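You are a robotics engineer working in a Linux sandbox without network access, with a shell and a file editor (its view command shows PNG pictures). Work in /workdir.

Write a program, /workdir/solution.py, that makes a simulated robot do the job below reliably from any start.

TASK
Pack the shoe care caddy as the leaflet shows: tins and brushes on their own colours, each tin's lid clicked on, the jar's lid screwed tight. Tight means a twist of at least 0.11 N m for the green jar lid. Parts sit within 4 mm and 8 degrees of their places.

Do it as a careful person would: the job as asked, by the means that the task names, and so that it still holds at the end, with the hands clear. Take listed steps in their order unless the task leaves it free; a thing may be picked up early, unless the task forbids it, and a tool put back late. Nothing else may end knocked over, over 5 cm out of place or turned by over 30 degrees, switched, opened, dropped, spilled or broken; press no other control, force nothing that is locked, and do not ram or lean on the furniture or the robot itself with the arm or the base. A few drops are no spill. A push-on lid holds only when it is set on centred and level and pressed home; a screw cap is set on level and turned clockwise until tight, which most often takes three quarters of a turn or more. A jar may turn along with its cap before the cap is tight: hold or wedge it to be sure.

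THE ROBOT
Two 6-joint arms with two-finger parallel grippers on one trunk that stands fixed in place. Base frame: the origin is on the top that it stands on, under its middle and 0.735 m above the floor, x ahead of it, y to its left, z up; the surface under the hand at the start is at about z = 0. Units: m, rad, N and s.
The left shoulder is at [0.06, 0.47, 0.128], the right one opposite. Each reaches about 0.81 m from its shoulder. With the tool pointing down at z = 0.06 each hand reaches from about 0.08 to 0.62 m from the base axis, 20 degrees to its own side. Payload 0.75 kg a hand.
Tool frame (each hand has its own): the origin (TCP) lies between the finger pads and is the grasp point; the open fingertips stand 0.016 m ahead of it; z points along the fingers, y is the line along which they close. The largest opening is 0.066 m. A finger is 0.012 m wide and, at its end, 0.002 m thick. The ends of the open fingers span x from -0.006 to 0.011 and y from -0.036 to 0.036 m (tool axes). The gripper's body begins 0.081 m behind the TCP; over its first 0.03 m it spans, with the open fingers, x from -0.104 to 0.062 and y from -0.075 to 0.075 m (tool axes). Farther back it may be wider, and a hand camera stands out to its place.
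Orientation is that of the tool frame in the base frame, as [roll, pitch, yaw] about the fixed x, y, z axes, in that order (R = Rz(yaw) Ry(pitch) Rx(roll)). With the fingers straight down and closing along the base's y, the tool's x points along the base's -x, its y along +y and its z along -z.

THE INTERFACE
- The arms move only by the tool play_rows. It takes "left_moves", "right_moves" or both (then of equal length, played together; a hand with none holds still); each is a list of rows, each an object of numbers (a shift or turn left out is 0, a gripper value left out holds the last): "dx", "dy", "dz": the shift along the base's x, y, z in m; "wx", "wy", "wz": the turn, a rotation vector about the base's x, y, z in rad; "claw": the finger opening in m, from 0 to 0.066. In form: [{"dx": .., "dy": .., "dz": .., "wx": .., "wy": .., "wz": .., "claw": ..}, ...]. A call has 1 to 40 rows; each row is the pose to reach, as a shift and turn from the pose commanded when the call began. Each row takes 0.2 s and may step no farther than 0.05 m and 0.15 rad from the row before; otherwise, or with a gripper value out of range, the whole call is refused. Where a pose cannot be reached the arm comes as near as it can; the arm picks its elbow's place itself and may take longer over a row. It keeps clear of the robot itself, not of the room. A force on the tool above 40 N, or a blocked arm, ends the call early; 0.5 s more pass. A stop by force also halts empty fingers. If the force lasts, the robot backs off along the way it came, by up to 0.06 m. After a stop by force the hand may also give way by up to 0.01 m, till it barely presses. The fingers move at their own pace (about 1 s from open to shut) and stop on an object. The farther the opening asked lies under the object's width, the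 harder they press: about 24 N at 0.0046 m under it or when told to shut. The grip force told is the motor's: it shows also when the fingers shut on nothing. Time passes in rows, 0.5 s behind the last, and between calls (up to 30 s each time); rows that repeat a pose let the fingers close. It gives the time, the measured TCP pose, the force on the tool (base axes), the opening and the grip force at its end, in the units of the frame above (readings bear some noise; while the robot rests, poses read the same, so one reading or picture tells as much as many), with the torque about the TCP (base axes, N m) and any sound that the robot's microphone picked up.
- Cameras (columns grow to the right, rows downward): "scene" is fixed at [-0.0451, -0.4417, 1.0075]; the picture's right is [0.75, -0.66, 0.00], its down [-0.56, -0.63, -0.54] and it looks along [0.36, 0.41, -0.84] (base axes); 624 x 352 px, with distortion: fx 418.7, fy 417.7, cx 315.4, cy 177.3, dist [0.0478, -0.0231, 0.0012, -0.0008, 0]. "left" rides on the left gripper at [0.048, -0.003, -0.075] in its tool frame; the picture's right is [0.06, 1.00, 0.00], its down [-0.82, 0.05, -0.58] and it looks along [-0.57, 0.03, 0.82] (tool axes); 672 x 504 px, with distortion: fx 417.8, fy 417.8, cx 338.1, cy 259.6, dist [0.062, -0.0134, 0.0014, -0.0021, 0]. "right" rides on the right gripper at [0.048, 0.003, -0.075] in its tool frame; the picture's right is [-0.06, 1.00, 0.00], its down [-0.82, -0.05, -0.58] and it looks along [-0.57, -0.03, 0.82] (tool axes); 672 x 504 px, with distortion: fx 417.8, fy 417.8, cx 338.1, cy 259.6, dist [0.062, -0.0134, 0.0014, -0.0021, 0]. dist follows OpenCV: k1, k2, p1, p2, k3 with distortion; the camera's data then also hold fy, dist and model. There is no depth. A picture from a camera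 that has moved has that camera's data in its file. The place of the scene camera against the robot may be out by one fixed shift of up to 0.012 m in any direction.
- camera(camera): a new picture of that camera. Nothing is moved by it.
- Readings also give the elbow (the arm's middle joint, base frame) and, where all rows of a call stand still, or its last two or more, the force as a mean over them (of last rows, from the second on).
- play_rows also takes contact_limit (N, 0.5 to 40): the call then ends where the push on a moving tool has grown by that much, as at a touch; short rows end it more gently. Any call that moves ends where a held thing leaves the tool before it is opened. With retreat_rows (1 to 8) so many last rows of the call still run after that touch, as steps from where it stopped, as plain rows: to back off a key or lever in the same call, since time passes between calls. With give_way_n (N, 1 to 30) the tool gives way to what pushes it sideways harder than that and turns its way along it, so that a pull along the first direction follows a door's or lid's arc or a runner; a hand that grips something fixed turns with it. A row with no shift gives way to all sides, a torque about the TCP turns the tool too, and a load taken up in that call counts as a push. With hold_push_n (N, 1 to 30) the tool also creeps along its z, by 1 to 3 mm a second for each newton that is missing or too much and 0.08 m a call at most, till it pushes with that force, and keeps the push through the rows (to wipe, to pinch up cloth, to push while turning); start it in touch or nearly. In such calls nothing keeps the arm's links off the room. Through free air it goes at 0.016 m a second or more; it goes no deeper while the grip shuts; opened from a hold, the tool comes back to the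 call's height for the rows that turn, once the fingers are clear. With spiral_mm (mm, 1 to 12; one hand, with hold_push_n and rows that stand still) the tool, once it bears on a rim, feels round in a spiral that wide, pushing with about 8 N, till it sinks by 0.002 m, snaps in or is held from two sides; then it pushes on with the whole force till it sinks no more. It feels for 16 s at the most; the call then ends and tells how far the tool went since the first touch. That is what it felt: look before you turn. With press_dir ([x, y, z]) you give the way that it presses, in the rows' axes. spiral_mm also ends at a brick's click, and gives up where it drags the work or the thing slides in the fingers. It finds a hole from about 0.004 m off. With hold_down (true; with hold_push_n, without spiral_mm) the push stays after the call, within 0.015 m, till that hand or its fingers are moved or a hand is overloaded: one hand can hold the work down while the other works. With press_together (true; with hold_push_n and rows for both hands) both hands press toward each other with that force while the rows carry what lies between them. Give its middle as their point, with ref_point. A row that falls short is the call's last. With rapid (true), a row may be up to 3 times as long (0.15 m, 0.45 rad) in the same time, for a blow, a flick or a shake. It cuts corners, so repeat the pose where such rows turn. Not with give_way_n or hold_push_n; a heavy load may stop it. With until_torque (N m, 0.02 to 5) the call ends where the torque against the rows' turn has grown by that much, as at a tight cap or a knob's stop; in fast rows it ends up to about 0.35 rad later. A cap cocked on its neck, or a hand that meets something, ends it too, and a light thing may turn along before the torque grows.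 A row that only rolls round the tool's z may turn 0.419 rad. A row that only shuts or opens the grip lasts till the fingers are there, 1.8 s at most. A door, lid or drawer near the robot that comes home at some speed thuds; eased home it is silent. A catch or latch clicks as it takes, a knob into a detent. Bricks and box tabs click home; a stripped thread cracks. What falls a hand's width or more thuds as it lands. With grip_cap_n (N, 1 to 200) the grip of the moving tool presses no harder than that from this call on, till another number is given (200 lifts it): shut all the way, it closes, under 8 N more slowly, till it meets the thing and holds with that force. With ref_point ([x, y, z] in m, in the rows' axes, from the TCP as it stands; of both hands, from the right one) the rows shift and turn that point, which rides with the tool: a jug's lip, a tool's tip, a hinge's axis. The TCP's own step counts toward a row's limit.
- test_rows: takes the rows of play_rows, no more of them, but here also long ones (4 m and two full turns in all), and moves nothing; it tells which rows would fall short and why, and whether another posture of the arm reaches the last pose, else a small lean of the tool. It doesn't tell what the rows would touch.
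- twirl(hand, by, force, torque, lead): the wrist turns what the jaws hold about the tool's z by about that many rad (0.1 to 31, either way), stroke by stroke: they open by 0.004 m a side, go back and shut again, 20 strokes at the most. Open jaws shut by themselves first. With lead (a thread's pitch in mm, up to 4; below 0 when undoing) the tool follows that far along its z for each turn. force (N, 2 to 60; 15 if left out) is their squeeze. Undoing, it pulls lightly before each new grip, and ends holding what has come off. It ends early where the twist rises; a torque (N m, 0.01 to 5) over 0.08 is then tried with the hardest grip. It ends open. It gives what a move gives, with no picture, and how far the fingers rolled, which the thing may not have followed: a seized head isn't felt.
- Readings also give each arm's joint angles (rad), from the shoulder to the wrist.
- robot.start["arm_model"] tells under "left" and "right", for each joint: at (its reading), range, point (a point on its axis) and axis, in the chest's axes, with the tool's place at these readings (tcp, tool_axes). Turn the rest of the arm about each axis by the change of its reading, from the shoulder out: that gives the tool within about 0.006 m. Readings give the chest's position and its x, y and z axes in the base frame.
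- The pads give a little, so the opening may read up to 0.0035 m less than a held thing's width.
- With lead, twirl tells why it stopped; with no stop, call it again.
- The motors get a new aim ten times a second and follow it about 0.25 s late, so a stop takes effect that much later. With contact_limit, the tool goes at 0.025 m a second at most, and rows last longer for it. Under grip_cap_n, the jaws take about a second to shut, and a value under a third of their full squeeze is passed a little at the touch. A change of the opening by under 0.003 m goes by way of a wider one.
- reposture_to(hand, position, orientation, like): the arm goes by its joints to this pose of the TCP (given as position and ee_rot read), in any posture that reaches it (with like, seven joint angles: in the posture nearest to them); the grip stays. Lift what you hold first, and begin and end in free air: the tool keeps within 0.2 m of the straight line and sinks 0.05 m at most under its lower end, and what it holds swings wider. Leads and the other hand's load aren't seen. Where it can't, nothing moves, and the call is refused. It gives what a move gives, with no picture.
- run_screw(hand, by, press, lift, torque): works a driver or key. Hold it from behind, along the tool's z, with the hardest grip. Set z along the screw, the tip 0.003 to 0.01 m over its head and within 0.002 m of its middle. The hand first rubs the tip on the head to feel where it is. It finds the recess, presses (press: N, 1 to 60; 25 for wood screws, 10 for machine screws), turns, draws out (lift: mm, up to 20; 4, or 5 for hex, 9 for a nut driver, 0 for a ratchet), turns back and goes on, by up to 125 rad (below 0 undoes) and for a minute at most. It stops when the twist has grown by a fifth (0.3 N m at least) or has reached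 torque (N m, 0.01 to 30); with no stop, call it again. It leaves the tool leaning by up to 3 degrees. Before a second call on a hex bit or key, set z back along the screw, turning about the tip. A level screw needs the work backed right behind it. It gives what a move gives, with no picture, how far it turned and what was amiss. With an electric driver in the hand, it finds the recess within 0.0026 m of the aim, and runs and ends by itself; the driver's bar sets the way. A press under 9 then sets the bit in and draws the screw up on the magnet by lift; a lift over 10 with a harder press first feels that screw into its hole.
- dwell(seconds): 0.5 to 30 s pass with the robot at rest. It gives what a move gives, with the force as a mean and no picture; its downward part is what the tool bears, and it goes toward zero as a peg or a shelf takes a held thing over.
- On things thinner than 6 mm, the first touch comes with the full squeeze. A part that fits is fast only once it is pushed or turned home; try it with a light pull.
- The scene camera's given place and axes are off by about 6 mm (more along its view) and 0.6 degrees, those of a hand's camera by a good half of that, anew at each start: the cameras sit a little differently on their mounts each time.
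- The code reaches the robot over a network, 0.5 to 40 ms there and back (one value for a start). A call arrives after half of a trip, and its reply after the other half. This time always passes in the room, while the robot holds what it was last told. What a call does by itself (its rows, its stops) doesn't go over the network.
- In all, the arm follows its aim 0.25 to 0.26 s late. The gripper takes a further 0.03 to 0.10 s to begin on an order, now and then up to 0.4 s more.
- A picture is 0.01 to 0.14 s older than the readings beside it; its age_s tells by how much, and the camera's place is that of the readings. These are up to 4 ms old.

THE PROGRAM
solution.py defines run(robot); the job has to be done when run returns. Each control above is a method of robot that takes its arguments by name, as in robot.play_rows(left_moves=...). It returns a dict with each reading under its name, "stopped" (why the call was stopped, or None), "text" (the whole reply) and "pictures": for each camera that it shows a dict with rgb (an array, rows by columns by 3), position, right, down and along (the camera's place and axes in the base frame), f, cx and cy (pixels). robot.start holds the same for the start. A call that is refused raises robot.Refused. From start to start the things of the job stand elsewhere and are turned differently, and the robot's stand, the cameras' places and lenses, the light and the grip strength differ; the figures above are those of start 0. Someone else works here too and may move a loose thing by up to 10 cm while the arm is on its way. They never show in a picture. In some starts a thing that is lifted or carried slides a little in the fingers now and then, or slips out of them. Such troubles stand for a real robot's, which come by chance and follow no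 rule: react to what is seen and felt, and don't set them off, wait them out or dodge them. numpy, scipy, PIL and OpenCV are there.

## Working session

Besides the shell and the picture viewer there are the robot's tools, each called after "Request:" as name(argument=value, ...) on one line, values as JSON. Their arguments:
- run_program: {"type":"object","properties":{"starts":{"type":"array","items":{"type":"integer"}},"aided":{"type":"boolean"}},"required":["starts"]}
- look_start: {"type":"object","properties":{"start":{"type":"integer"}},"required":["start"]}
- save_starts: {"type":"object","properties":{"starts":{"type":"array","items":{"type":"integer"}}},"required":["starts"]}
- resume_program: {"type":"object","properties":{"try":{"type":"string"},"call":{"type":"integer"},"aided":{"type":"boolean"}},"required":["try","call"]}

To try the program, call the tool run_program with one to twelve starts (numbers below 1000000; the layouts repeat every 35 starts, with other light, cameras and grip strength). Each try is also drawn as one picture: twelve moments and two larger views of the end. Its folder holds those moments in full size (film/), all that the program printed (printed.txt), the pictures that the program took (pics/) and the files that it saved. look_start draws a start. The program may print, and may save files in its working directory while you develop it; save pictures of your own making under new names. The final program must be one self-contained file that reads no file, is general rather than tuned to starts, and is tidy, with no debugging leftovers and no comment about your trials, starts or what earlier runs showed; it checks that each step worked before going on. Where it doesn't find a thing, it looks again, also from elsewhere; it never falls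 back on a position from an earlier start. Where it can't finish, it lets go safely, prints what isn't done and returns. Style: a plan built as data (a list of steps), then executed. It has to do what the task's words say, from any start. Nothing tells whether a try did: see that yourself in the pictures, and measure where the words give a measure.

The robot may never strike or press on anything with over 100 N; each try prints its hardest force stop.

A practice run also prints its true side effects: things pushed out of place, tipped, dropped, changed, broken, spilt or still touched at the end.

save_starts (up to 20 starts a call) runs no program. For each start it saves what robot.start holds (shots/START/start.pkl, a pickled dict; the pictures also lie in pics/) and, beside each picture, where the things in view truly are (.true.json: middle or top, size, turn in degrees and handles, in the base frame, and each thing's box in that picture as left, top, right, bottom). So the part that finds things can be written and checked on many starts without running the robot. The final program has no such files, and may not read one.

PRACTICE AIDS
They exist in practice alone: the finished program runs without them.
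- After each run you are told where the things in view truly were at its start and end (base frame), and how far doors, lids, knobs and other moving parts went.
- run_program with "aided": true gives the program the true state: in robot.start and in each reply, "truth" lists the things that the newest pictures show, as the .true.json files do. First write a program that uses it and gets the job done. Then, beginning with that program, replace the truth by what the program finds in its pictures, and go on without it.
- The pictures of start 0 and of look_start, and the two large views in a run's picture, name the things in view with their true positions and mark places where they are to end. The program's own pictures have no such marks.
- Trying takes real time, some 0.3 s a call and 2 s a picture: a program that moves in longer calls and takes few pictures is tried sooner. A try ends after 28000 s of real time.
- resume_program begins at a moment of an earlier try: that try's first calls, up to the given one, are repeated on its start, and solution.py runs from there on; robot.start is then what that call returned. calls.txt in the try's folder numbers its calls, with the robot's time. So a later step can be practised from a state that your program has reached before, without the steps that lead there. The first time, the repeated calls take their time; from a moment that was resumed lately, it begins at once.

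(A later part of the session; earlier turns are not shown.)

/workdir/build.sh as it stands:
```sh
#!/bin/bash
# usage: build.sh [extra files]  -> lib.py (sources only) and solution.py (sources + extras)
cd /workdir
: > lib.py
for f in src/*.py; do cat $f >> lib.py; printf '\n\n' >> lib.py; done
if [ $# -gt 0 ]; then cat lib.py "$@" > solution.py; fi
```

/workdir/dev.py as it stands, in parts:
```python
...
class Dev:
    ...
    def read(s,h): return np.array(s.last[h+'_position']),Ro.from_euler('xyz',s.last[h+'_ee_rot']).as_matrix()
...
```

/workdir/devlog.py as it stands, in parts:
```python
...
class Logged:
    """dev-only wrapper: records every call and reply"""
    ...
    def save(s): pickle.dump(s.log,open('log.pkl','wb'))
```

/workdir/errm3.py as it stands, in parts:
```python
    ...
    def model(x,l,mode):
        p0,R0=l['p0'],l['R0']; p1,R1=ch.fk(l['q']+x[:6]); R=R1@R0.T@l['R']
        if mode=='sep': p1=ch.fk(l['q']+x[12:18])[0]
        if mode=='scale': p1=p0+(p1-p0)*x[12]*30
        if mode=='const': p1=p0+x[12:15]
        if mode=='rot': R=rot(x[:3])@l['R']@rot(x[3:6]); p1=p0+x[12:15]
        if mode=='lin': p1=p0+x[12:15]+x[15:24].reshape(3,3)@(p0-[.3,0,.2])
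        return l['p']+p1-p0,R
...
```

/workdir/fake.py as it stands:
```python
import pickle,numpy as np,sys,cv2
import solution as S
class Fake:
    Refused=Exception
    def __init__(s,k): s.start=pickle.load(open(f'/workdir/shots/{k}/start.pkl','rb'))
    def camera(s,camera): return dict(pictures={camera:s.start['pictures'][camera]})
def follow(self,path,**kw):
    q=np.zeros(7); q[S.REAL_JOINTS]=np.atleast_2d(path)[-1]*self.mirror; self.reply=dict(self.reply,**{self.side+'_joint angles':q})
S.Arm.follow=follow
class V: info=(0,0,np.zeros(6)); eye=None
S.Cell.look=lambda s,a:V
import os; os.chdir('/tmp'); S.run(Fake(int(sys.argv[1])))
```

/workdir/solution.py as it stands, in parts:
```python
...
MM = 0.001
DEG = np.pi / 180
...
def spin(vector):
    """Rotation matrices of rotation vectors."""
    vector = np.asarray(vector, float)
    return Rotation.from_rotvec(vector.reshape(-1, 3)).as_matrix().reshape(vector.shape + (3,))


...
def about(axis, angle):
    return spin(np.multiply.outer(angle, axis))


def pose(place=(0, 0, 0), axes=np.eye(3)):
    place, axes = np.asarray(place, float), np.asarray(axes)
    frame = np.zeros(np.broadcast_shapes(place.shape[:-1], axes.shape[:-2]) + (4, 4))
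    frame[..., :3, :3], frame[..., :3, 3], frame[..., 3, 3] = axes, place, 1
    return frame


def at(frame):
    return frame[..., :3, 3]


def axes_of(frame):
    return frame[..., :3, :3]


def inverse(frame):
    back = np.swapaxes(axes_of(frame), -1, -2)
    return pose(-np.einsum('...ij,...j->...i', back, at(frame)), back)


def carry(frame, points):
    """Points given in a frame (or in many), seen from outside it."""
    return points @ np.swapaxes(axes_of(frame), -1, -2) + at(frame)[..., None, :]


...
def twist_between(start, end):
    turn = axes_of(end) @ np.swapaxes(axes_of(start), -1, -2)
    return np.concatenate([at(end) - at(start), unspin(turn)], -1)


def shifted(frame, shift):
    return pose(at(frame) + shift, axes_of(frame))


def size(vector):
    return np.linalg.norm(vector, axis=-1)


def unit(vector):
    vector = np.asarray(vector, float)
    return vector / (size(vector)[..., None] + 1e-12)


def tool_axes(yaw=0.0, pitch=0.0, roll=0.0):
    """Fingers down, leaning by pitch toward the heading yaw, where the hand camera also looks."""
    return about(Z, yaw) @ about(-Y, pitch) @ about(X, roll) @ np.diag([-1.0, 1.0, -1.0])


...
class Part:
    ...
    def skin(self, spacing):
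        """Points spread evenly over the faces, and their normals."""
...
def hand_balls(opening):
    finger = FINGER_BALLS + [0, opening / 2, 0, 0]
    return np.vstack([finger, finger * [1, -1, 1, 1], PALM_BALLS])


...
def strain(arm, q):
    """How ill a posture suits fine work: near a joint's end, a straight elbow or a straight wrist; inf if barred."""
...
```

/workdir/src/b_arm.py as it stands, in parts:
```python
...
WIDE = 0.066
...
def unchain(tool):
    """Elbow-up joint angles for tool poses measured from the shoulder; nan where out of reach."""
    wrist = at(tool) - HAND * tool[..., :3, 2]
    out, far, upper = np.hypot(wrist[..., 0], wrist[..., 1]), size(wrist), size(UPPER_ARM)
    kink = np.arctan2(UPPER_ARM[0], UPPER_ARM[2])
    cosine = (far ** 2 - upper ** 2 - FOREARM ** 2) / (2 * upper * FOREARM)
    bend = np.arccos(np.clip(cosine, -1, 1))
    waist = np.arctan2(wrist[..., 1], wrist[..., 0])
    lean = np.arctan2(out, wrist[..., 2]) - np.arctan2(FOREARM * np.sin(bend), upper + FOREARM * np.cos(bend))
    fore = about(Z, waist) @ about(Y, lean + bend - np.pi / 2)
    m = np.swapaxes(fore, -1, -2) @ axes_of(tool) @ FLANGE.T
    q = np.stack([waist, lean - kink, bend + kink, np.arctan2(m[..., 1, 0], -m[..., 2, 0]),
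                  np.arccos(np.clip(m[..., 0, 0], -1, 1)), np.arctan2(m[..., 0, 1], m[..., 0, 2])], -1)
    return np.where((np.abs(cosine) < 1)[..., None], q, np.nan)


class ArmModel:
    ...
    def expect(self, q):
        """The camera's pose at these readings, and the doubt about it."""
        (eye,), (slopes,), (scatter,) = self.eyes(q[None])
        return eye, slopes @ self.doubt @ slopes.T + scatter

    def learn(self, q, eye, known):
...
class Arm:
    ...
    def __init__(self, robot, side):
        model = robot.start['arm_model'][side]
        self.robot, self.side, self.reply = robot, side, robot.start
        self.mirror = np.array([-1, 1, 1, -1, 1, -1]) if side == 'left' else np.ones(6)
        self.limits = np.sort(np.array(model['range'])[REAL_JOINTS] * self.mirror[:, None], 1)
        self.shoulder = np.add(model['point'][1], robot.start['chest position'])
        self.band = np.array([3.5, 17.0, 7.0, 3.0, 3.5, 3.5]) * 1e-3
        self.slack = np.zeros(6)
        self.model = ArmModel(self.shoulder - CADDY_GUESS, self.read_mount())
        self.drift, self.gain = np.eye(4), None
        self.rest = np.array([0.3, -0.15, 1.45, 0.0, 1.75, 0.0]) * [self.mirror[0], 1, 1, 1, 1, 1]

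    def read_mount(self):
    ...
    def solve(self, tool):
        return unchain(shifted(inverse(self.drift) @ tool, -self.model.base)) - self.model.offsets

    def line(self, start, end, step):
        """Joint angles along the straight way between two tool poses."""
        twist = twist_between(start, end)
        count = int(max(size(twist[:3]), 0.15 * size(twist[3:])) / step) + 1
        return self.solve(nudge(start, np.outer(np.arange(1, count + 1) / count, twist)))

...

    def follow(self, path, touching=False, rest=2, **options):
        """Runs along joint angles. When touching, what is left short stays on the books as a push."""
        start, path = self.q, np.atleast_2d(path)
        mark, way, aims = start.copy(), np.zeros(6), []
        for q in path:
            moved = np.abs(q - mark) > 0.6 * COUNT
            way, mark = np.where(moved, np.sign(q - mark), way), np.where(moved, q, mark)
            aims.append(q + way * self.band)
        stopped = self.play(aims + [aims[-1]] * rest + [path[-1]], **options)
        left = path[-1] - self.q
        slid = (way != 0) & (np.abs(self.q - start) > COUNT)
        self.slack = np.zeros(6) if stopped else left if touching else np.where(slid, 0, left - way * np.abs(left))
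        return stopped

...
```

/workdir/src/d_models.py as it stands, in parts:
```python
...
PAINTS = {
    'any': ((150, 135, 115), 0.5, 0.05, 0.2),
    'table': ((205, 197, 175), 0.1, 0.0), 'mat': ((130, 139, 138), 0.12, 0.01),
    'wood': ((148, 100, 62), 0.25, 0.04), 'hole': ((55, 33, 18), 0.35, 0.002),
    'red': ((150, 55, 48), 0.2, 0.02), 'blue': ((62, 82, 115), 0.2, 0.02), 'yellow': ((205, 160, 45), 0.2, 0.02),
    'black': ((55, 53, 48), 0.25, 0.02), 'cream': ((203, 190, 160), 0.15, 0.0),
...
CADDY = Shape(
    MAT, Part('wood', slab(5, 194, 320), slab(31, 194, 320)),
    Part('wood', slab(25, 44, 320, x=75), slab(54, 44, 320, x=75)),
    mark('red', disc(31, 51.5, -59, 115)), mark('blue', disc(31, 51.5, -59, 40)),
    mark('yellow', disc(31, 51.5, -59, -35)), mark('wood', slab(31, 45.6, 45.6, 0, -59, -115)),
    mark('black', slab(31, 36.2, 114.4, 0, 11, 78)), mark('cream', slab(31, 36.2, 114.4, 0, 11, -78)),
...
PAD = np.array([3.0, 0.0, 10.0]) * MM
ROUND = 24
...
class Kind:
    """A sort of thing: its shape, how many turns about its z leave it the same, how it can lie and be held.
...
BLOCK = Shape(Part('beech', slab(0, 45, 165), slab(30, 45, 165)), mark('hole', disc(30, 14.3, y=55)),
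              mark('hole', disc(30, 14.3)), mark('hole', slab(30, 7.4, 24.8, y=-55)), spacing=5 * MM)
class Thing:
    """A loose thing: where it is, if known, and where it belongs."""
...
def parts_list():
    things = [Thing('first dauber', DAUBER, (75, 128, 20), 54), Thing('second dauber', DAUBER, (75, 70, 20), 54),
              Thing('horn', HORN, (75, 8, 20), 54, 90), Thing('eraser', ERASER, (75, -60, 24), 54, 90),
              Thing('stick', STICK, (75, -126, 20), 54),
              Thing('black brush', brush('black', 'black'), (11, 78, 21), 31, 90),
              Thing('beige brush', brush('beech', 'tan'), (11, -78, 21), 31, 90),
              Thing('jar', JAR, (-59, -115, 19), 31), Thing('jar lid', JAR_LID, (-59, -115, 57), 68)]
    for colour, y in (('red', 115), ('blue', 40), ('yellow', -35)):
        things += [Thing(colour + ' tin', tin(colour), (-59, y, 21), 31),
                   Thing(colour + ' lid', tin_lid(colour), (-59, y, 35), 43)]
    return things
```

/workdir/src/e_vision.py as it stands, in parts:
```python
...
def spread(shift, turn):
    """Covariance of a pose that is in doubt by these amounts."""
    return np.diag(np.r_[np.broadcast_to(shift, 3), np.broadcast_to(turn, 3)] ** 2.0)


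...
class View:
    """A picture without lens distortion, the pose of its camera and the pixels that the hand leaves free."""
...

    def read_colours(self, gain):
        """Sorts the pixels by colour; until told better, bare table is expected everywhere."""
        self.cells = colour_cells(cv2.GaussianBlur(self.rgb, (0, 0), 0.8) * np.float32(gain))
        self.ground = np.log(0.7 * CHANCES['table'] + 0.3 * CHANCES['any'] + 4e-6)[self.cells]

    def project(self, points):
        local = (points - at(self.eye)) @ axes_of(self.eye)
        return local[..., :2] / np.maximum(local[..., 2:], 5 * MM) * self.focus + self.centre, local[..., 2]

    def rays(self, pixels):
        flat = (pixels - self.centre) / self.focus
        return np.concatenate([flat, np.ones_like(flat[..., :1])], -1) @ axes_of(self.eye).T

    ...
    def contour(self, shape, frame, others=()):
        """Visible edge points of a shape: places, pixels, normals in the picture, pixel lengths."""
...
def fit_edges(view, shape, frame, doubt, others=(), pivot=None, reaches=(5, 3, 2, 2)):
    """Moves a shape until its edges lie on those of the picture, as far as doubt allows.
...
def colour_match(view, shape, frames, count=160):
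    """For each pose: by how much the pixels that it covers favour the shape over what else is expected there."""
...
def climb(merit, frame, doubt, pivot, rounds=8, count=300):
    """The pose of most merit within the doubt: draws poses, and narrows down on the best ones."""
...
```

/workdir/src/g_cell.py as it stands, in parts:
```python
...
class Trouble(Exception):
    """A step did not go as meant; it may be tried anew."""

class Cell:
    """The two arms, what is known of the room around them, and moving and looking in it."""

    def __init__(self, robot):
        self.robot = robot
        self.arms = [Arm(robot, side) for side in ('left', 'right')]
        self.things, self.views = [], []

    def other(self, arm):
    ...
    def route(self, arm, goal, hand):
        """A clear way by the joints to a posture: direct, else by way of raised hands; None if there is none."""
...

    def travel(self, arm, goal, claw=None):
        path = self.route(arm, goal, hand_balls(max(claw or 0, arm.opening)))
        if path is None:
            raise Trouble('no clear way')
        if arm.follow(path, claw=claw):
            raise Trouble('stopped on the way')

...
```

```bash
cd /workdir && df -h . | tail -1; du -sh runs/009_start5/* | head; rm -f cal1.pkl; sed -i 's/(11, 78, 21)/(11, 78, 23)/; s/(11, -78, 21)/(11, -78, 23)/; s/(-59, y, 21)/(-59, y, 23)/; s/(-59, y, 35), 43/(-59, y, 37), 45/; s/(-59, -115, 19), 31/(-59, -115, 22), 31/; s/(-59, -115, 57), 68/(-59, -115, 60), 71/' src/d_models.py
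python3 - <<'E'
p='/workdir/src/g_cell.py'; s=open(p).read()
a=s.index("    def travel(")
s=s[:a]+'''    def hand(self, arm, opening=None):
        """Balls round the gripper and what it holds."""
        hand, thing = hand_balls(arm.opening if opening is None else opening), arm.held
        if thing is None:
            return hand
        points = carry(arm.grip, thing.shape.skin[::len(thing.shape.skin) // 60])
        return np.vstack([hand, np.c_[points, np.full(len(points), 2 * MM)]])

    def travel(self, arm, goal, claw=None):
        path = self.route(arm, goal, self.hand(arm, max(claw or 0, arm.opening)))
        if path is None:
            raise Trouble('no clear way')
        arm.drift = np.eye(4)
        stopped = arm.follow(path, claw=claw)
        if stopped:
            raise Trouble(stopped)

    def glide(self, arm, tool, step=6 * MM, **options):
        """Moves the tool along a straight line; returns why it stopped, if it did."""
        path = arm.line(arm.tool(), tool, step)
        if not np.isfinite(path).all():
            raise Trouble('out of reach')
        return arm.follow(path, **options)

    def look(self, arm):
        """Takes a picture, and learns from the caddy in it where the camera is."""
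        picture = self.robot.camera(camera=arm.side)['pictures'][arm.side]
        expected, doubt = arm.model.expect(arm.q)
        view = View(picture, expected)
        tool = expected @ inverse(arm.model.mount)
        view.block([carry(tool, (corners + Y * arm.opening / 2) * [1, side, 1])
                    for corners in FINGER for side in (1, -1)])
        if arm.gain is None:
            pixels = view.rgb[view.free][::7].astype(float)
            low, high = np.percentile(pixels.sum(1), [82, 95])
            arm.gain = PAINTS['table'][0] / np.median(pixels[(pixels.sum(1) >= low) & (pixels.sum(1) <= high)], 0)
        view.read_colours(arm.gain)
        slopes = view.slopes(np.tile(view.rays(view.centre) * 0.3 + at(expected), (2, 1)), np.eye(2), at(expected))
        blur = np.sqrt(np.trace(slopes @ doubt @ slopes.T))
        others = [(thing.shape, thing.frame) for thing in self.things if thing.frame is not None]
        others += [(arm.held.shape, tool @ arm.grip)] if arm.held else []
        for attempt in range(4 if blur > 4 else 1):
            frame = np.eye(4)
            if blur > 4:
                frame = climb(lambda frames: colour_match(view, CADDY, frames, 1500), frame, doubt * (1 + attempt),
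                              at(expected), 12, 200)[1]
            frame, known, share = fit_edges(view, CADDY, frame, 2 * doubt, others, at(expected),
                                            (12, 8, 8, 5, 3, 2, 2)[2 * (blur < 2):])
            if share > 0.75:
                view.eye = inverse(frame) @ expected
                arm.model.learn(arm.q, view.eye, known)
                break
        view.info = (blur, share, twist_between(expected, inverse(frame) @ expected))
        arm.drift = view.eye @ inverse(arm.model.expect(arm.q)[0])
        self.views.append(view)
        return view

    def costs(self, arm, thing, frames, lift, which=slice(None)):
        """What it costs to take or leave a thing at each pose by each grip, and the tool's best pose for that."""
        kind = thing.kind
        tools = frames[:, None, None] @ kind.twins[:, None] @ kind.grips[which]
        stops = np.stack([tools, shifted(tools, lift * Z), tools @ pose(-STANDOFF * Z)], -3)
        q = arm.solve(stops)
        lean = np.arccos(np.clip(-tools[..., 2, 2], -1, 1))
        cost = strain(arm, q).max(-1) + lean ** 2 + np.maximum(tools[..., 2, 0], 0) + kind.costs[which]
        cost[(lean > 1.65) | ~(np.ptp(q, axis=-2).max(-1) < 0.9)] = np.inf
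        for width in np.unique(kind.widths[which]):
            pick = np.isfinite(cost) & (kind.widths[which] == width)
            if pick.any():
                gaps = self.gaps(arm, q[pick].reshape(-1, 6), hand_balls(gape(width)), [thing])
                gaps = gaps.reshape(pick.sum(), 3, -1).min(1)
                crowding = 0.5 * (np.maximum(1 - gaps / 0.016, 0) ** 2).sum(1)
                cost[pick] += np.where(gaps.min(1) > 0.5 * MM, crowding, np.inf)
        best = cost.argmin(1)[:, None]
        return cost.min(1), np.take_along_axis(tools, best[..., None, None], 1)[:, 0]
'''
s=s.replace('''class Cell:''','''STANDOFF = 0.045


def gape(width):
    """How far the fingers open to go round a width."""
    return min(width + 0.024, WIDE)


class Cell:''')
open(p,'w').write(s)
p='/workdir/src/e_vision.py'; s=open(p).read()
s=s.replace('''    def read_colours(''','''    def silhouette(self, points):
        return cv2.convexHull(np.rint(np.clip(self.project(points)[0], -9000, 9000)).astype(np.int32))

    def block(self, bodies):
        """Takes convex bodies, given by their corners, out of the free pixels."""
        mask = np.zeros(self.free.shape, np.uint8)
        for corners in bodies:
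            cv2.fillConvexPoly(mask, self.silhouette(corners), 1)
        self.free &= cv2.dilate(mask, np.ones((15, 15), np.uint8)) == 0

    def read_colours(''')
open(p,'w').write(s)
p='/workdir/src/b_arm.py'; s=open(p).read()
s=s.replace("self.drift, self.gain = np.eye(4), None\n","self.drift, self.gain = np.eye(4), None\n        self.held, self.grip = None, np.eye(4)\n")
s=s.replace('''    def follow(''','''    def claw(self, opening, **options):
        self.reply = self.robot.play_rows(**{self.side + '_moves': [{'claw': float(opening)}] * 2}, **options)

    def follow(''')
s=s.replace('''    return np.where((np.abs(cosine) < 1)[..., None], q, np.nan)''','''    return np.where((np.abs(cosine) < 1)[..., None], q, np.nan)''')
open(p,'w').write(s)
E
cat > devx.py <<'E'
import sys,pickle,time; sys.path.insert(0,'/workdir')
from devlog import Logged
np.set_printoptions(linewidth=200,suppress=True,precision=1)
LOG=open('notes.txt','w',buffering=1)
def say(*a): print(*a,file=LOG)
def aimed(arm,target,dist,yaw,tilt,pix=(0,-0.12)):
    M=arm.model.mount; ray=axes_of(M)@unit(np.r_[pix,1]); off=np.arctan2(-ray[0],ray[2])
    R=tool_axes(yaw,tilt-off); return pose(np.array(target)-R@(at(M)+ray*dist),R)
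def snap(V,items,name):
    im=V.rgb[...,::-1].copy()
    for S,F,col in items:
        for u in V.contour(S,F,[(s,f) for s,f,_ in items if s is not S])[1]: cv2.circle(im,tuple(np.rint(u*8).astype(int).tolist()),6,col,-1,cv2.LINE_AA,3)
    cv2.imwrite(name+'.jpg',im[::-1,::-1])
TN={'first dauber':'dauber brush','second dauber':'dauber brush','horn':'pocket horn','eraser':'suede eraser','stick':'proofing stick','black brush':'black travel brush','beige brush':'beige travel brush','jar':'shoe cream jar','jar lid':'green jar lid'}
for c in('red','blue','yellow'): TN[c+' tin']=c+' wax tin'; TN[c+' lid']=c+' wax lid'
def setup(robot):
    robot=Logged(robot); robot.jpg=True; C=Cell(robot); L,R=C.arms
    for A in (R,L): C.travel(A,A.rest)
    for A in (L,R):
        sg=-1 if A is L else 1
        for tgt,d,yaw,tilt in [((0,0,.03),.38,20,30),((0,0,.03),.33,90,30),((0,-.08,.03),.3,-20,25),((0,-.05,.03),.3,50,50),((0,-.1,.03),.27,140,25),((0,-.12,.03),.35,-70,25),((0,.0,.03),.22,10,45)]:
            q=A.solve(aimed(A,np.array(tgt)*[1,sg,1],d,sg*yaw*DEG,tilt*DEG))
            if not strain(A,q)<np.inf or C.gaps(A,q,hand_balls(WIDE)).min()<.02: continue
            C.travel(A,q); C.look(A)
        C.travel(A,A.rest)
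    off=(L.shoulder-L.model.base+R.shoulder-R.model.base)/2
    C.off=np.array([min((.358,.308),key=lambda x:abs(x-off[0])),min((.042,-.008),key=lambda x:abs(x-off[1])),0])
    T={}
    for d in robot.log:
        for t in d.get('truth') or []: T[t['name'],tuple(t['centre'])]=t
    T=list(T.values()); C.things=parts_list()
    for th in C.things:
        c=[t for t in T if t['name']==TN[th.name]]
        if not c: continue
        t=c[0]; T.remove(t); th.tilt=t['tilt']
        th.frame=pose(np.array(t['centre'])-C.off-th.shape.middle[2]*Z,about(Z,t['yaw']*DEG))
    b=Thing('block',Kind(BLOCK,2,[],[(25,X,45,0)]),(0,0,0),0); b.frame=pose((.094,-.285,.008)); C.things.append(b)
    C.by={t.name:t for t in C.things}
    return robot,C
def truth(robot,C,name):
    for d in robot.log[::-1]:
        if d.get('truth'):
            return [((np.array(t['centre'])-C.off)*1e3,t['yaw'],t['tilt']) for t in d['truth'] if t['name']==TN.get(name,name)]
N=[0]
def pic(C,A,items,tag):
    N[0]+=1; snap(C.views[-1],[(CADDY,np.eye(4),(255,255,0))]+[(s,f,(0,255,0)) for s,f in items],f'p{N[0]:03d}_{tag}')
def refit(C,A,th,doubt=None):
    V=C.look(A); oth=[(t.shape,t.frame) for t in C.things if t is not th and t.frame is not None]+[(CADDY,pose(-.001*Z))]
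    F,H,sh=fit_edges(V,th.shape,th.frame,spread([.002,.002,.001],[.01,.01,.03]) if doubt is None else doubt,oth,None,(10,7,5,3,2))
    say('  refit',th.name,'cad %.2f'%V.info[1],'sh %.2f'%sh,twist_between(th.frame,F)*1e3); th.frame=F; pic(C,A,[(th.shape,F)],'see'); return sh
def inhand(C,A,tag='hand'):
    V=C.look(A); th=A.held; T=A.tool(); Rr=np.kron(np.eye(2),axes_of(T)); D=Rr@spread([.002,.0007,.002],[.025,.08,.03])@Rr.T
    F,H,sh=fit_edges(V,th.shape,T@A.grip,D,[(CADDY,pose(-.001*Z))],carry(T,PAD[None])[0],(16,10,7,5,3,2))
    g=inverse(T)@F; say('  inhand cad %.2f'%V.info[1],'sh %.2f'%sh,'slip',twist_between(A.grip,g)*1e3,'vs home',twist_between(th.home,F)[:3]*1e3,'tilt',F[:2,2]*1e3,'op %.1f'%(A.opening*1e3)); A.grip=g; pic(C,A,[(th.shape,F)],tag); return F
def pick(C,A,th,gi,T):
    w=th.kind.widths[gi]; rel=inverse(th.frame)@T
    C.travel(A,A.solve(T@pose(-STANDOFF*Z)),gape(w)); refit(C,A,th)
    T=th.frame@rel; C.glide(A,T); e=twist_between(T,A.tool())*1e3
    if size(e[:3])>1.5: C.glide(A,T)
    say('  at pick',e,twist_between(T,A.tool())*1e3); A.claw(0); say('  opening %.1f'%(A.opening*1e3),A.reply[A.side+'_grip_force'])
    A.held,A.grip=th,inverse(A.tool())@th.frame; A.grip[1,3]-=carry(A.grip,np.array([[0,0,(rel@np.r_[PAD,1])[2]]]))[0,1]; th.frame=None
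def direct(C,th,goal,lift=.03,arms=None,mask=None):
    best=(np.inf,)
    for A in arms or C.arms:
        c1,t1=C.costs(A,th,th.frame[None],lift); c2,t2=C.costs(A,th,goal[None],max(th.rim-goal[2,3],0)+.015); c=(c1+c2)[0]
        if mask is not None: c=np.where(mask,c,np.inf)
        i=c.argmin()
        if c[i]<best[0]: best=(c[i],A,i,t1[0,i],t2[0,i])
    return best
def aimfor(A,goal,T2):
    """tool pose that puts the held thing on goal (nearest twin to planned T2)"""
    k=A.held.kind; F=T2@A.grip
    if k.turns==ROUND:
        ax=np.cross(F[:3,2],goal[:3,2]); return pose(at(goal),spin(ax)@axes_of(F))@inverse(A.grip)
    G=goal@k.twins; return G[size(twist_between(F,G)[:,3:]).argmin()]@inverse(A.grip)
def force(A): return np.array(A.reply[A.side+'_ft_force'])
E
cat > exp3.py <<'E'
def run(robot):
    robot,C=setup(robot); L,R=C.arms
    try:
        for name in ('red tin','blue tin'):
            th=C.by[name]
            if th.frame is None or th.tilt: continue
            p=direct(C,th,th.home,arms=[L]); say(name,p[0])
            if p[0]==np.inf: continue
            _,A,gi,T1,T2=p; pick(C,A,th,gi,T1); C.glide(A,shifted(A.tool(),.03*Z)); inhand(C,A)
            depth=th.rim-th.home[2,3]
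            C.travel(A,A.solve(shifted(aimfor(A,th.home,T2),(depth+.012)*Z))); inhand(C,A)
            for off in ([0,0],[1.5,0],[0,1.5],[-2.5,0],[0,-2.5],[0,0]):
                off=np.r_[off,0]*MM; say(' try',off*1e3)
                for k in range(2):
                    C.glide(A,shifted(aimfor(A,th.home,T2),off+(depth+.004)*Z),.003); F=inhand(C,A)
                C.glide(A,shifted(aimfor(A,th.home,T2),off-.001*Z),.002); say('  down',at(A.tool()@A.grip)*1e3-at(th.home)*1e3,force(A)); F=inhand(C,A,'down')
                if F[2,3]>th.home[2,3]+.004:
                    A.reply=robot.play_rows(left_moves=[{}]*3,hold_push_n=5,spiral_mm=4,press_dir=[0,0,-1]); A.slack*=0
                    say('  spiral',A.reply['stopped'],A.reply['text'][:400].replace('\n',' | ')); F=inhand(C,A,'spiral')
                say('  truth',truth(robot,C,name))
                C.glide(A,shifted(A.tool(),.016*Z),.003); inhand(C,A)
            C.glide(A,shifted(aimfor(A,th.home,T2),(depth+.004)*Z),.003); inhand(C,A); C.glide(A,aimfor(A,th.home,T2),.002)
            A.claw(gape(.05)); th.frame=A.tool()@A.grip; A.held=None; C.glide(A,A.tool()@pose(-STANDOFF*Z)); refit(C,A,th); say('  truth',truth(robot,C,name))
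    finally: robot.save()
E
./build.sh devx.py exp3.py; sed -i 's/^class V: .*/class V: info=(0,0,np.zeros(6)); eye=None/' fake.py; python3 -m pyflakes solution.py 2>/dev/null | head
```

```text
/dev/vda        252G  2.3G   79G   3% /
4.0K	runs/009_start5/calls.txt
2.3M	runs/009_start5/film
1.1M	runs/009_start5/film.png
20M	runs/009_start5/log.pkl
16K	runs/009_start5/out.pkl
19M	runs/009_start5/pics
4.0K	runs/009_start5/printed.txt
40K	runs/009_start5/solution.py
```

Request:
run_program(starts=[13,19], aided=true)

```text
start 13: the program ran to its end; ended at 249 s after 156 calls; force stops 0; side effects: none; picture: runs/010_start13/film.png
truly, at the start (base frame, m): red wax tin middle [0.447, 0.451, 0.019], turned -167.0 degrees; blue wax tin middle [0.385, 0.363, 0.019], turned 29.0 degrees; yellow wax tin middle [0.19, 0.314, 0.015], turned -172.0 degrees; shoe cream jar middle [0.614, 0.334, 0.025], turned 16.0 degrees; black travel brush middle [0.19, -0.251, 0.023], turned 58.0 degrees; beige travel brush middle [0.512, -0.252, 0.025], turned -90.0 degrees; dauber brush middle [0.38, -0.434, 0.052], turned -21.0 degrees; dauber brush middle [0.566, -0.198, 0.052], turned 122.0 degrees; pocket horn middle [0.449, -0.299, 0.072], turned -90.0 degrees; suede eraser middle [0.233, -0.354, 0.037], turned -82.0 degrees; proofing stick middle [0.279, -0.397, 0.047], turned -36.0 degrees; red wax lid middle [0.355, 0.481, 0.013], turned -134.0 degrees; blue wax lid middle [0.204, 0.231, 0.012], turned 71.0 degrees; yellow wax lid middle [0.256, 0.436, 0.013], turned -50.0 degrees; green jar lid middle [0.319, 0.236, 0.015], turned -180.0 degrees; shoe care caddy middle [0.358, 0.042, 0.031], turned -90.0 degrees
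truly, at the end (base frame, m): red wax tin middle [0.298, 0.157, 0.033], turned 78.0 degrees; blue wax tin middle [0.299, 0.083, 0.033], turned 32.0 degrees; yellow wax tin middle [0.19, 0.314, 0.015], turned -172.0 degrees; shoe cream jar middle [0.614, 0.334, 0.025], turned 16.0 degrees; black travel brush middle [0.19, -0.251, 0.023], turned 58.0 degrees; beige travel brush middle [0.512, -0.252, 0.025], turned -90.0 degrees; dauber brush middle [0.38, -0.434, 0.052], turned -21.0 degrees; dauber brush middle [0.566, -0.198, 0.052], turned 122.0 degrees; pocket horn middle [0.449, -0.299, 0.072], turned -90.0 degrees; proofing stick middle [0.279, -0.397, 0.047], turned -36.0 degrees; red wax lid middle [0.355, 0.481, 0.013], turned -134.0 degrees; blue wax lid middle [0.204, 0.231, 0.012], turned 71.0 degrees; yellow wax lid middle [0.256, 0.436, 0.013], turned -50.0 degrees; green jar lid middle [0.319, 0.236, 0.015], turned -180.0 degrees; shoe care caddy middle [0.358, 0.042, 0.031], turned -90.0 degrees; blue work board middle [0.367, 0.042, 0.004], turned -90.0 degrees

start 19: the program ran to its end; ended at 302 s after 164 calls; force stops 0; side effects: none; picture: runs/010_start19/film.png
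truly, at the start (base frame, m): red wax tin middle [0.517, 0.325, 0.019], turned 127.0 degrees; blue wax tin middle [0.418, 0.252, 0.019], turned 13.0 degrees; yellow wax tin middle [0.387, 0.347, 0.019], turned -90.0 degrees; shoe cream jar middle [0.226, 0.425, 0.033], turned -63.0 degrees; black travel brush middle [0.277, -0.239, 0.025], turned 89.0 degrees; beige travel brush middle [0.364, -0.218, 0.025], turned -88.0 degrees; dauber brush middle [0.314, -0.325, 0.06], turned 179.0 degrees; dauber brush middle [0.346, -0.414, 0.052], turned 154.0 degrees; pocket horn middle [0.449, -0.299, 0.072], turned -90.0 degrees; suede eraser middle [0.453, -0.44, 0.01], turned -2.0 degrees; red wax lid middle [0.199, 0.323, 0.011], turned -152.0 degrees; blue wax lid middle [0.287, 0.541, 0.005], turned 160.0 degrees; yellow wax lid middle [0.495, 0.538, 0.005], turned -97.0 degrees; green jar lid middle [0.504, 0.446, 0.015], turned -91.0 degrees; shoe care caddy middle [0.358, 0.042, 0.031], turned -90.0 degrees; blue work board middle [0.367, 0.042, 0.004], turned -90.0 degrees
truly, at the end (base frame, m): red wax tin middle [0.299, 0.157, 0.033], turned -2.0 degrees; blue wax tin middle [0.3, 0.081, 0.033], turned -162.0 degrees; shoe cream jar middle [0.226, 0.425, 0.033], turned -63.0 degrees; black travel brush middle [0.277, -0.239, 0.025], turned 89.0 degrees; beige travel brush middle [0.364, -0.218, 0.025], turned -88.0 degrees; dauber brush middle [0.314, -0.325, 0.06], turned 179.0 degrees; dauber brush middle [0.346, -0.414, 0.052], turned 154.0 degrees; pocket horn middle [0.449, -0.299, 0.072], turned -90.0 degrees; suede eraser middle [0.453, -0.44, 0.01], turned -2.0 degrees; red wax lid middle [0.199, 0.323, 0.011], turned -152.0 degrees; blue wax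 lid middle [0.287, 0.541, 0.005], turned 160.0 degrees; yellow wax lid middle [0.495, 0.538, 0.005], turned -97.0 degrees; green jar lid middle [0.504, 0.446, 0.015], turned -92.0 degrees; shoe care caddy middle [0.358, 0.041, 0.031], turned -90.0 degrees; blue work board middle [0.367, 0.042, 0.004], turned -90.0 degrees; caddy leaflet middle [0.643, 0.058, 0.133], turned -90.0 degrees
```

```bash
cd /workdir && ls && cat runs/010_start13/notes.txt | cut -c1-220
```

```text
__pycache__
an1.py
build.sh
bundle.py
cal1.txt
cal2.pkl
cal3.pkl
cam.py
camerr.py
crops.py
dev.py
devlog.py
devx.py
dump.py
edges.py
errm.py
errm2.py
errm3.py
exp1.py
exp2.py
exp3.py
fake.py
fitcal.py
fric.py
fric2.py
g1.py
g2.py
g3.py
g4.py
kin.py
lib.py
pics
runs
shots
solution.py
src
start0
t1.py
t2.py
t3.py
tools.py
truth_all.json
tune.py
v
views.pkl
red tin 0.362855288630377
  refit red tin cad 0.71 sh 0.56 [ 2.1  1.5 -1.2 -4.5 11.3 -1.1]
  at pick [-0.9 -0.9  0.2 -3.6 -3.4  0.1] [-0.9 -0.9  0.2 -3.6 -3.4  0.1]
  opening 48.0 33.3
  inhand cad 0.06 sh 0.71 slip [  0.5  -0.6  -2.8  18.3 -10.1   6.6] vs home [150.4 295.   15.8] tilt [  1.8 -12.8] op 48.0
  inhand cad 0.98 sh 0.72 slip [ 0.2 -0.  -0.1  2.1  0.9  6.1] vs home [-2.   1.  20.9] tilt [31.8  3.7] op 48.0
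 try [0. 0. 0.]
  inhand cad 0.95 sh 0.70 slip [ 0.1  0.1  0.  -0.7  1.2  2.1] vs home [ 0.1 -0.3 11.3] tilt [2.3 0.5] op 48.0
  inhand cad 0.96 sh 0.71 slip [ 0.   0.  -0.  -0.4  0.1  1.6] vs home [ 0.4  0.3 11.5] tilt [ 1.  -3.3] op 48.0
  down [-0.5  1.5 -1.4] [-2.2  3.9 -2.4]
  inhand cad 0.90 sh 0.73 slip [ 0.2 -0.2 -0.   6.   4.4  4.9] vs home [-0.5  0.6 -0.3] tilt [3.5 6.1] op 48.0
  truth [(array([-60., 116.,  34.]), 76.0, 0)]
  inhand cad 0.92 sh 0.76 slip [-0.1  0.1 -0.1 -4.5 -5.1  1.9] vs home [ 0.8 -0.2 15.3] tilt [1.  1.5] op 48.0
 try [1.5 0.  0. ]
  inhand cad 0.95 sh 0.73 slip [ 0.   0.   0.1 -1.1 -0.1  0.7] vs home [ 1.7  0.7 12.3] tilt [0.1 1.9] op 48.0
  inhand cad 0.94 sh 0.73 slip [ 0.   0.  -0.   0.1 -0.4  0.7] vs home [ 3.1  0.4 11.6] tilt [-1.9 -3. ] op 48.0
  down [-0.5  0.6 -1.4] [ 0.4 -1.  -0.9]
  inhand cad 0.93 sh 0.71 slip [ 0.2 -0.1  0.1  3.3  5.4  3.5] vs home [-0.7  0.5 -0.8] tilt [8.7 7.5] op 48.0
  truth [(array([-60., 116.,  33.]), 76.0, 1)]
  inhand cad 0.94 sh 0.74 slip [-0.1  0.1 -0.1 -2.9 -4.8 -0.3] vs home [ 2.6 -0.  14.6] tilt [1.1 0.9] op 48.0
 try [0.  1.5 0. ]
  inhand cad 0.96 sh 0.74 slip [-0.  -0.  -0.   1.5 -0.6 -0.5] vs home [-0.3  2.3 12.2] tilt [-2.5  2.5] op 48.0
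  inhand cad 0.97 sh 0.75 slip [ 0.   0.  -0.  -0.1  0.4 -0.3] vs home [-0.2  1.7 12.6] tilt [ 1.6 -1.1] op 48.0
  down [0.1 0.3 1.1] [ 1.4 -3.5 -1.1]
  inhand cad 0.92 sh 0.77 slip [  0.5   0.2  -0.8 -20.5   7.   -3.5] vs home [-0.5  0.9  1.8] tilt [  1.6 -14. ] op 48.0
  truth [(array([-59., 116.,  36.]), 76.0, 1)]
  inhand cad 0.95 sh 0.77 slip [-0.2  0.2  0.  -7.  -7.5 -3.2] vs home [ 0.3  1.3 15.3] tilt [ -4.5 -28.4] op 48.0
 try [-2.5  0.   0. ]
  inhand cad 0.96 sh 0.75 slip [-0.   0.1  0.1 -3.2 -1.8 -0.1] vs home [-2.4  1.2 12.8] tilt [-0.4 -4.6] op 48.0
  inhand cad 0.98 sh 0.73 slip [ 0.1 -0.   0.1  1.6  3.5  0.7] vs home [-2.1 -0.5 12.6] tilt [1.  4.4] op 48.0
  down [-0.4  0.5  1.7] [ 1.6 -0.6 -0.4]
  inhand cad 0.88 sh 0.75 slip [  1.6  -0.   -0.5   1.7 100.2  -0.2] vs home [-1.4  0.3  2.4] tilt [89.3  7.2] op 48.0
  truth [(array([-59., 116.,  36.]), 77.0, 5)]
  inhand cad 0.97 sh 0.78 slip [ -0.4  -0.    0.    0.5 -12.9   3.4] vs home [-3.8  0.7 14.5] tilt [88.   0.9] op 48.0
 try [ 0.  -2.5  0. ]
  inhand cad 0.96 sh 0.78 slip [ 0.1  0.   0.  -1.3  1.9  2.4] vs home [-2.  -4.8 11.9] tilt [5.1 0.1] op 48.0
  inhand cad 0.97 sh 0.79 slip [-0.  -0.   0.1 -0.  -0.   3. ] vs home [ 0.5 -1.9 11.8] tilt [-1.4 -0.8] op 48.0
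  down [-1.  -0.4 -0.3] [-1.8  3.3 -3. ]
  inhand cad 0.95 sh 0.74 slip [ 0.3  0.   0.1 -0.7 11.3 -2.6] vs home [-1.  -0.4  0. ] tilt [ 9.4 -3.5] op 48.0
  truth [(array([-60., 115.,  34.]), 77.0, 1)]
  inhand cad 0.97 sh 0.78 slip [ -0.3  -0.1   0.1   1.4 -11.5   2.2] vs home [ 0.1 -2.1 14.8] tilt [ 0.5 -2.7] op 48.0
 try [0. 0. 0.]
  inhand cad 0.96 sh 0.78 slip [ 0.  -0.  -0.   1.4  0.7  3.3] vs home [ 1.1  0.5 13.1] tilt [-3.7  1.3] op 48.0
  inhand cad 0.98 sh 0.79 slip [ 0.   0.   0.  -0.1  0.3  0.7] vs home [-0.7 -0.2 12.7] tilt [0.5 1.4] op 48.0
  down [ 0.5  0.9 -0.2] [ 1.4 -1.7  3.5]
  inhand cad 0.86 sh 0.74 slip [ 0.4  0.  -0.1 -0.6 12.1 -2.1] vs home [-0.2  1.  -0.3] tilt [11.9 -3.9] op 48.0
  truth [(array([-59., 116.,  33.]), 77.0, 1)]
  inhand cad 0.98 sh 0.79 slip [ -0.4  -0.    0.1   0.6 -12.    1.7] vs home [-0.3 -0.4 13.5] tilt [ 1.7 -3.3] op 48.0
  inhand cad 0.98 sh 0.78 slip [-0.  -0.1  0.1  2.8 -1.1  1.3] vs home [-1.1  1.  10.9] tilt [ 1.  -0.5] op 48.0
  refit red tin cad 0.94 sh 0.84 [-1.  -1.4 -1.4 -0.8 -0.1 -2.5]
  truth [(array([-60., 115.,  33.]), 78.0, 0)]
blue tin 0.3609474879645568
  refit blue tin cad 0.79 sh 0.85 [-0.1  0.3 -0.2 -4.7 -1.9  3.5]
  at pick [-2.3  0.3 -1.7  3.  12.3 -0.4] [ 1.3 -0.4  0.9 -0.3 -4.6 -5.2]
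  opening 48.0 32.6
  inhand cad 0.75 sh 0.69 slip [-0.  -0.1 -0.3 -5.7 -3.6  3.9] vs home [ 86.4 281.4  14.5] tilt [-7.7  4.4] op 48.0
  inhand cad 0.92 sh 0.76 slip [ 0.  -0.1 -0.2  4.8 -0.2  4.3] vs home [ 2.   0.9 18.7] tilt [-8.6 -7.6] op 48.0
 try [0. 0. 0.]
  inhand cad 0.92 sh 0.81 slip [-0.1 -0.  -0.1  1.  -3.4  5.2] vs home [-0.5  1.3 10. ] tilt [-0.3 -1.5] op 48.0
  inhand cad 0.97 sh 0.80 slip [ 0.1  0.1 -0.  -1.7  3.4  3.7] vs home [-0.6 -0.7 12.7] tilt [ 4.8 -1.7] op 48.0
  down [ 0.1  0.1 -0.6] [-1.   1.2 -0.9]
  inhand cad 0.83 sh 0.78 slip [ 0.3  0.1 -0.  -3.3  9.9 -5.4] vs home [ 0.2  0.8 -0.6] tilt [ 1.9 -8.1] op 48.0
  truth [(array([-59.,  41.,  33.]), 31.0, 0)]
  inhand cad 0.94 sh 0.81 slip [-0.3 -0.1 -0.1  4.2 -9.9  2.2] vs home [ 1.   0.1 12.6] tilt [-1.2 -2.4] op 48.0
 try [1.5 0.  0. ]
  inhand cad 0.94 sh 0.82 slip [-0.1 -0.   0.   0.4 -0.3  2.8] vs home [ 1.9  0.3 12.7] tilt [-1.2 -1. ] op 48.0
  inhand cad 0.93 sh 0.81 slip [-0.  -0.  -0.   0.7  0.2  1.3] vs home [ 1.5  0.4 12.6] tilt [-0.4 -1.4] op 48.0
  down [ 0.4 -0.8  1.3] [-0.6  2.  -1.6]
  inhand cad 0.86 sh 0.75 slip [ 0.2  0.1  0.1 -4.5  8.8 -0.9] vs home [ 0.1 -0.3  1.6] tilt [1.3 1.6] op 48.0
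  truth [(array([-59.,  39.,  35.]), 30.0, 0)]
  inhand cad 0.93 sh 0.75 slip [-0.2 -0.1 -0.   3.5 -8.3  4. ] vs home [ 1.  -1.1 15.6] tilt [ 0.5 -0.2] op 48.0
 try [0.  1.5 0. ]
  inhand cad 0.94 sh 0.78 slip [-0.  -0.1 -0.   1.4 -1.2  2.5] vs home [-0.2  1.1 11.9] tilt [-6.1  5.3] op 48.0
  inhand cad 0.93 sh 0.79 slip [ 0.   0.  -0.  -0.8  0.8  1.5] vs home [ 1.   1.4 14.5] tilt [-4.9  1.1] op 48.0
  down [0.8 0.6 0.3] [ 3.  -3.9 -1.3]
  inhand cad 0.86 sh 0.76 slip [ 1.2 -0.  -0.1  1.4 68.2  2.8] vs home [-0.8  1.5  0.7] tilt [ 42.4 -39.4] op 48.0
  truth [(array([-59.,  41.,  34.]), 31.0, 3)]
  inhand cad 0.95 sh 0.76 slip [ -0.3   0.    0.1  -0.7 -13.2   3.2] vs home [-1.3  2.2 12.6] tilt [ 39.2 -43. ] op 48.0
 try [-2.5  0.   0. ]
  inhand cad 0.98 sh 0.79 slip [-0.1  0.  -0.   0.8 -3.5  3.6] vs home [-3.5 -0.1 12.5] tilt [-0.2  4. ] op 48.0
  inhand cad 0.99 sh 0.79 slip [-0.1  0.   0.1 -0.8 -0.5  4.9] vs home [-1.4  0.6 14.2] tilt [-2.1  1.4] op 48.0
  down [-0.7 -0.7 -0.3] [ 0.4  2.6 -0.3]
  inhand cad 0.87 sh 0.81 slip [ 1.2 -0.1 -0.1  8.  61.3 -0.5] vs home [-1.2  0.3  0.4] tilt [ 41.1 -33.6] op 48.0
  truth [(array([-60.,  40.,  34.]), 32.0, 3)]
  inhand cad 0.99 sh 0.75 slip [-0.3 -0.1  0.1  2.9 -9.   2.4] vs home [-2.2  1.  12.4] tilt [ 40.  -35.7] op 48.0
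 try [ 0.  -2.5  0. ]
  inhand cad 0.96 sh 0.79 slip [-0.   0.1  0.1 -2.4 -1.3  2. ] vs home [-1.  -4.  11.4] tilt [-5.7 -2.2] op 48.0
  inhand cad 0.98 sh 0.80 slip [ 0.  -0.   0.1  2.   0.5  2.9] vs home [ 0.  -1.2 12.1] tilt [ 3.6 -2.4] op 48.0
  down [ 0.  -1.1  1.7] [-2.6  7.2 -1.5]
  inhand cad 0.94 sh 0.76 slip [ -0.2   0.   -0.1  -2.  -22.4  -0.4] vs home [ 0.3 -1.3  2.8] tilt [-17.5  17.7] op 48.0
  truth [(array([-59.,  39.,  37.]), 32.0, 1)]
  inhand cad 0.96 sh 0.80 slip [ -0.3  -0.   -0.1   0.5 -11.   -0.9] vs home [ 0.2 -2.8 15.6] tilt [-22.1  25.6] op 48.0
 try [0. 0. 0.]
  inhand cad 0.99 sh 0.81 slip [-0.   0.   0.  -0.7 -0.7  3.1] vs home [-1.3 -0.9 14.8] tilt [-3.7  4.5] op 48.0
  inhand cad 0.96 sh 0.79 slip [ 0.  -0.1 -0.   2.6  0.5  3.3] vs home [ 1.3 -0.1 11.6] tilt [2.2 1.4] op 48.0
  down [-0.2  0.9 -0.8] [-0.3  0.3  0. ]
  inhand cad 0.98 sh 0.75 slip [ 0.2  0.   0.1 -1.9  8.1  0.4] vs home [-0.9  0.6 -0.8] tilt [ 2.2 -6.4] op 48.0
  truth [(array([-60.,  41.,  33.]), 32.0, 1)]
  inhand cad 0.99 sh 0.80 slip [-0.2 -0.  -0.1  1.9 -8.7  0.5] vs home [-0.8  0.2 13.1] tilt [-0.2 -4.2] op 48.0
  inhand cad 0.98 sh 0.79 slip [ 0.  -0.  -0.   0.6  0.4  1.5] vs home [-0.3  0.  13.3] tilt [-0.8 -2.6] op 48.0
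  refit blue tin cad 0.95 sh 0.75 [-0.8  0.6 -2.   3.9  2.   2.1]
  truth [(array([-59.,  41.,  33.]), 32.0, 0)]
```

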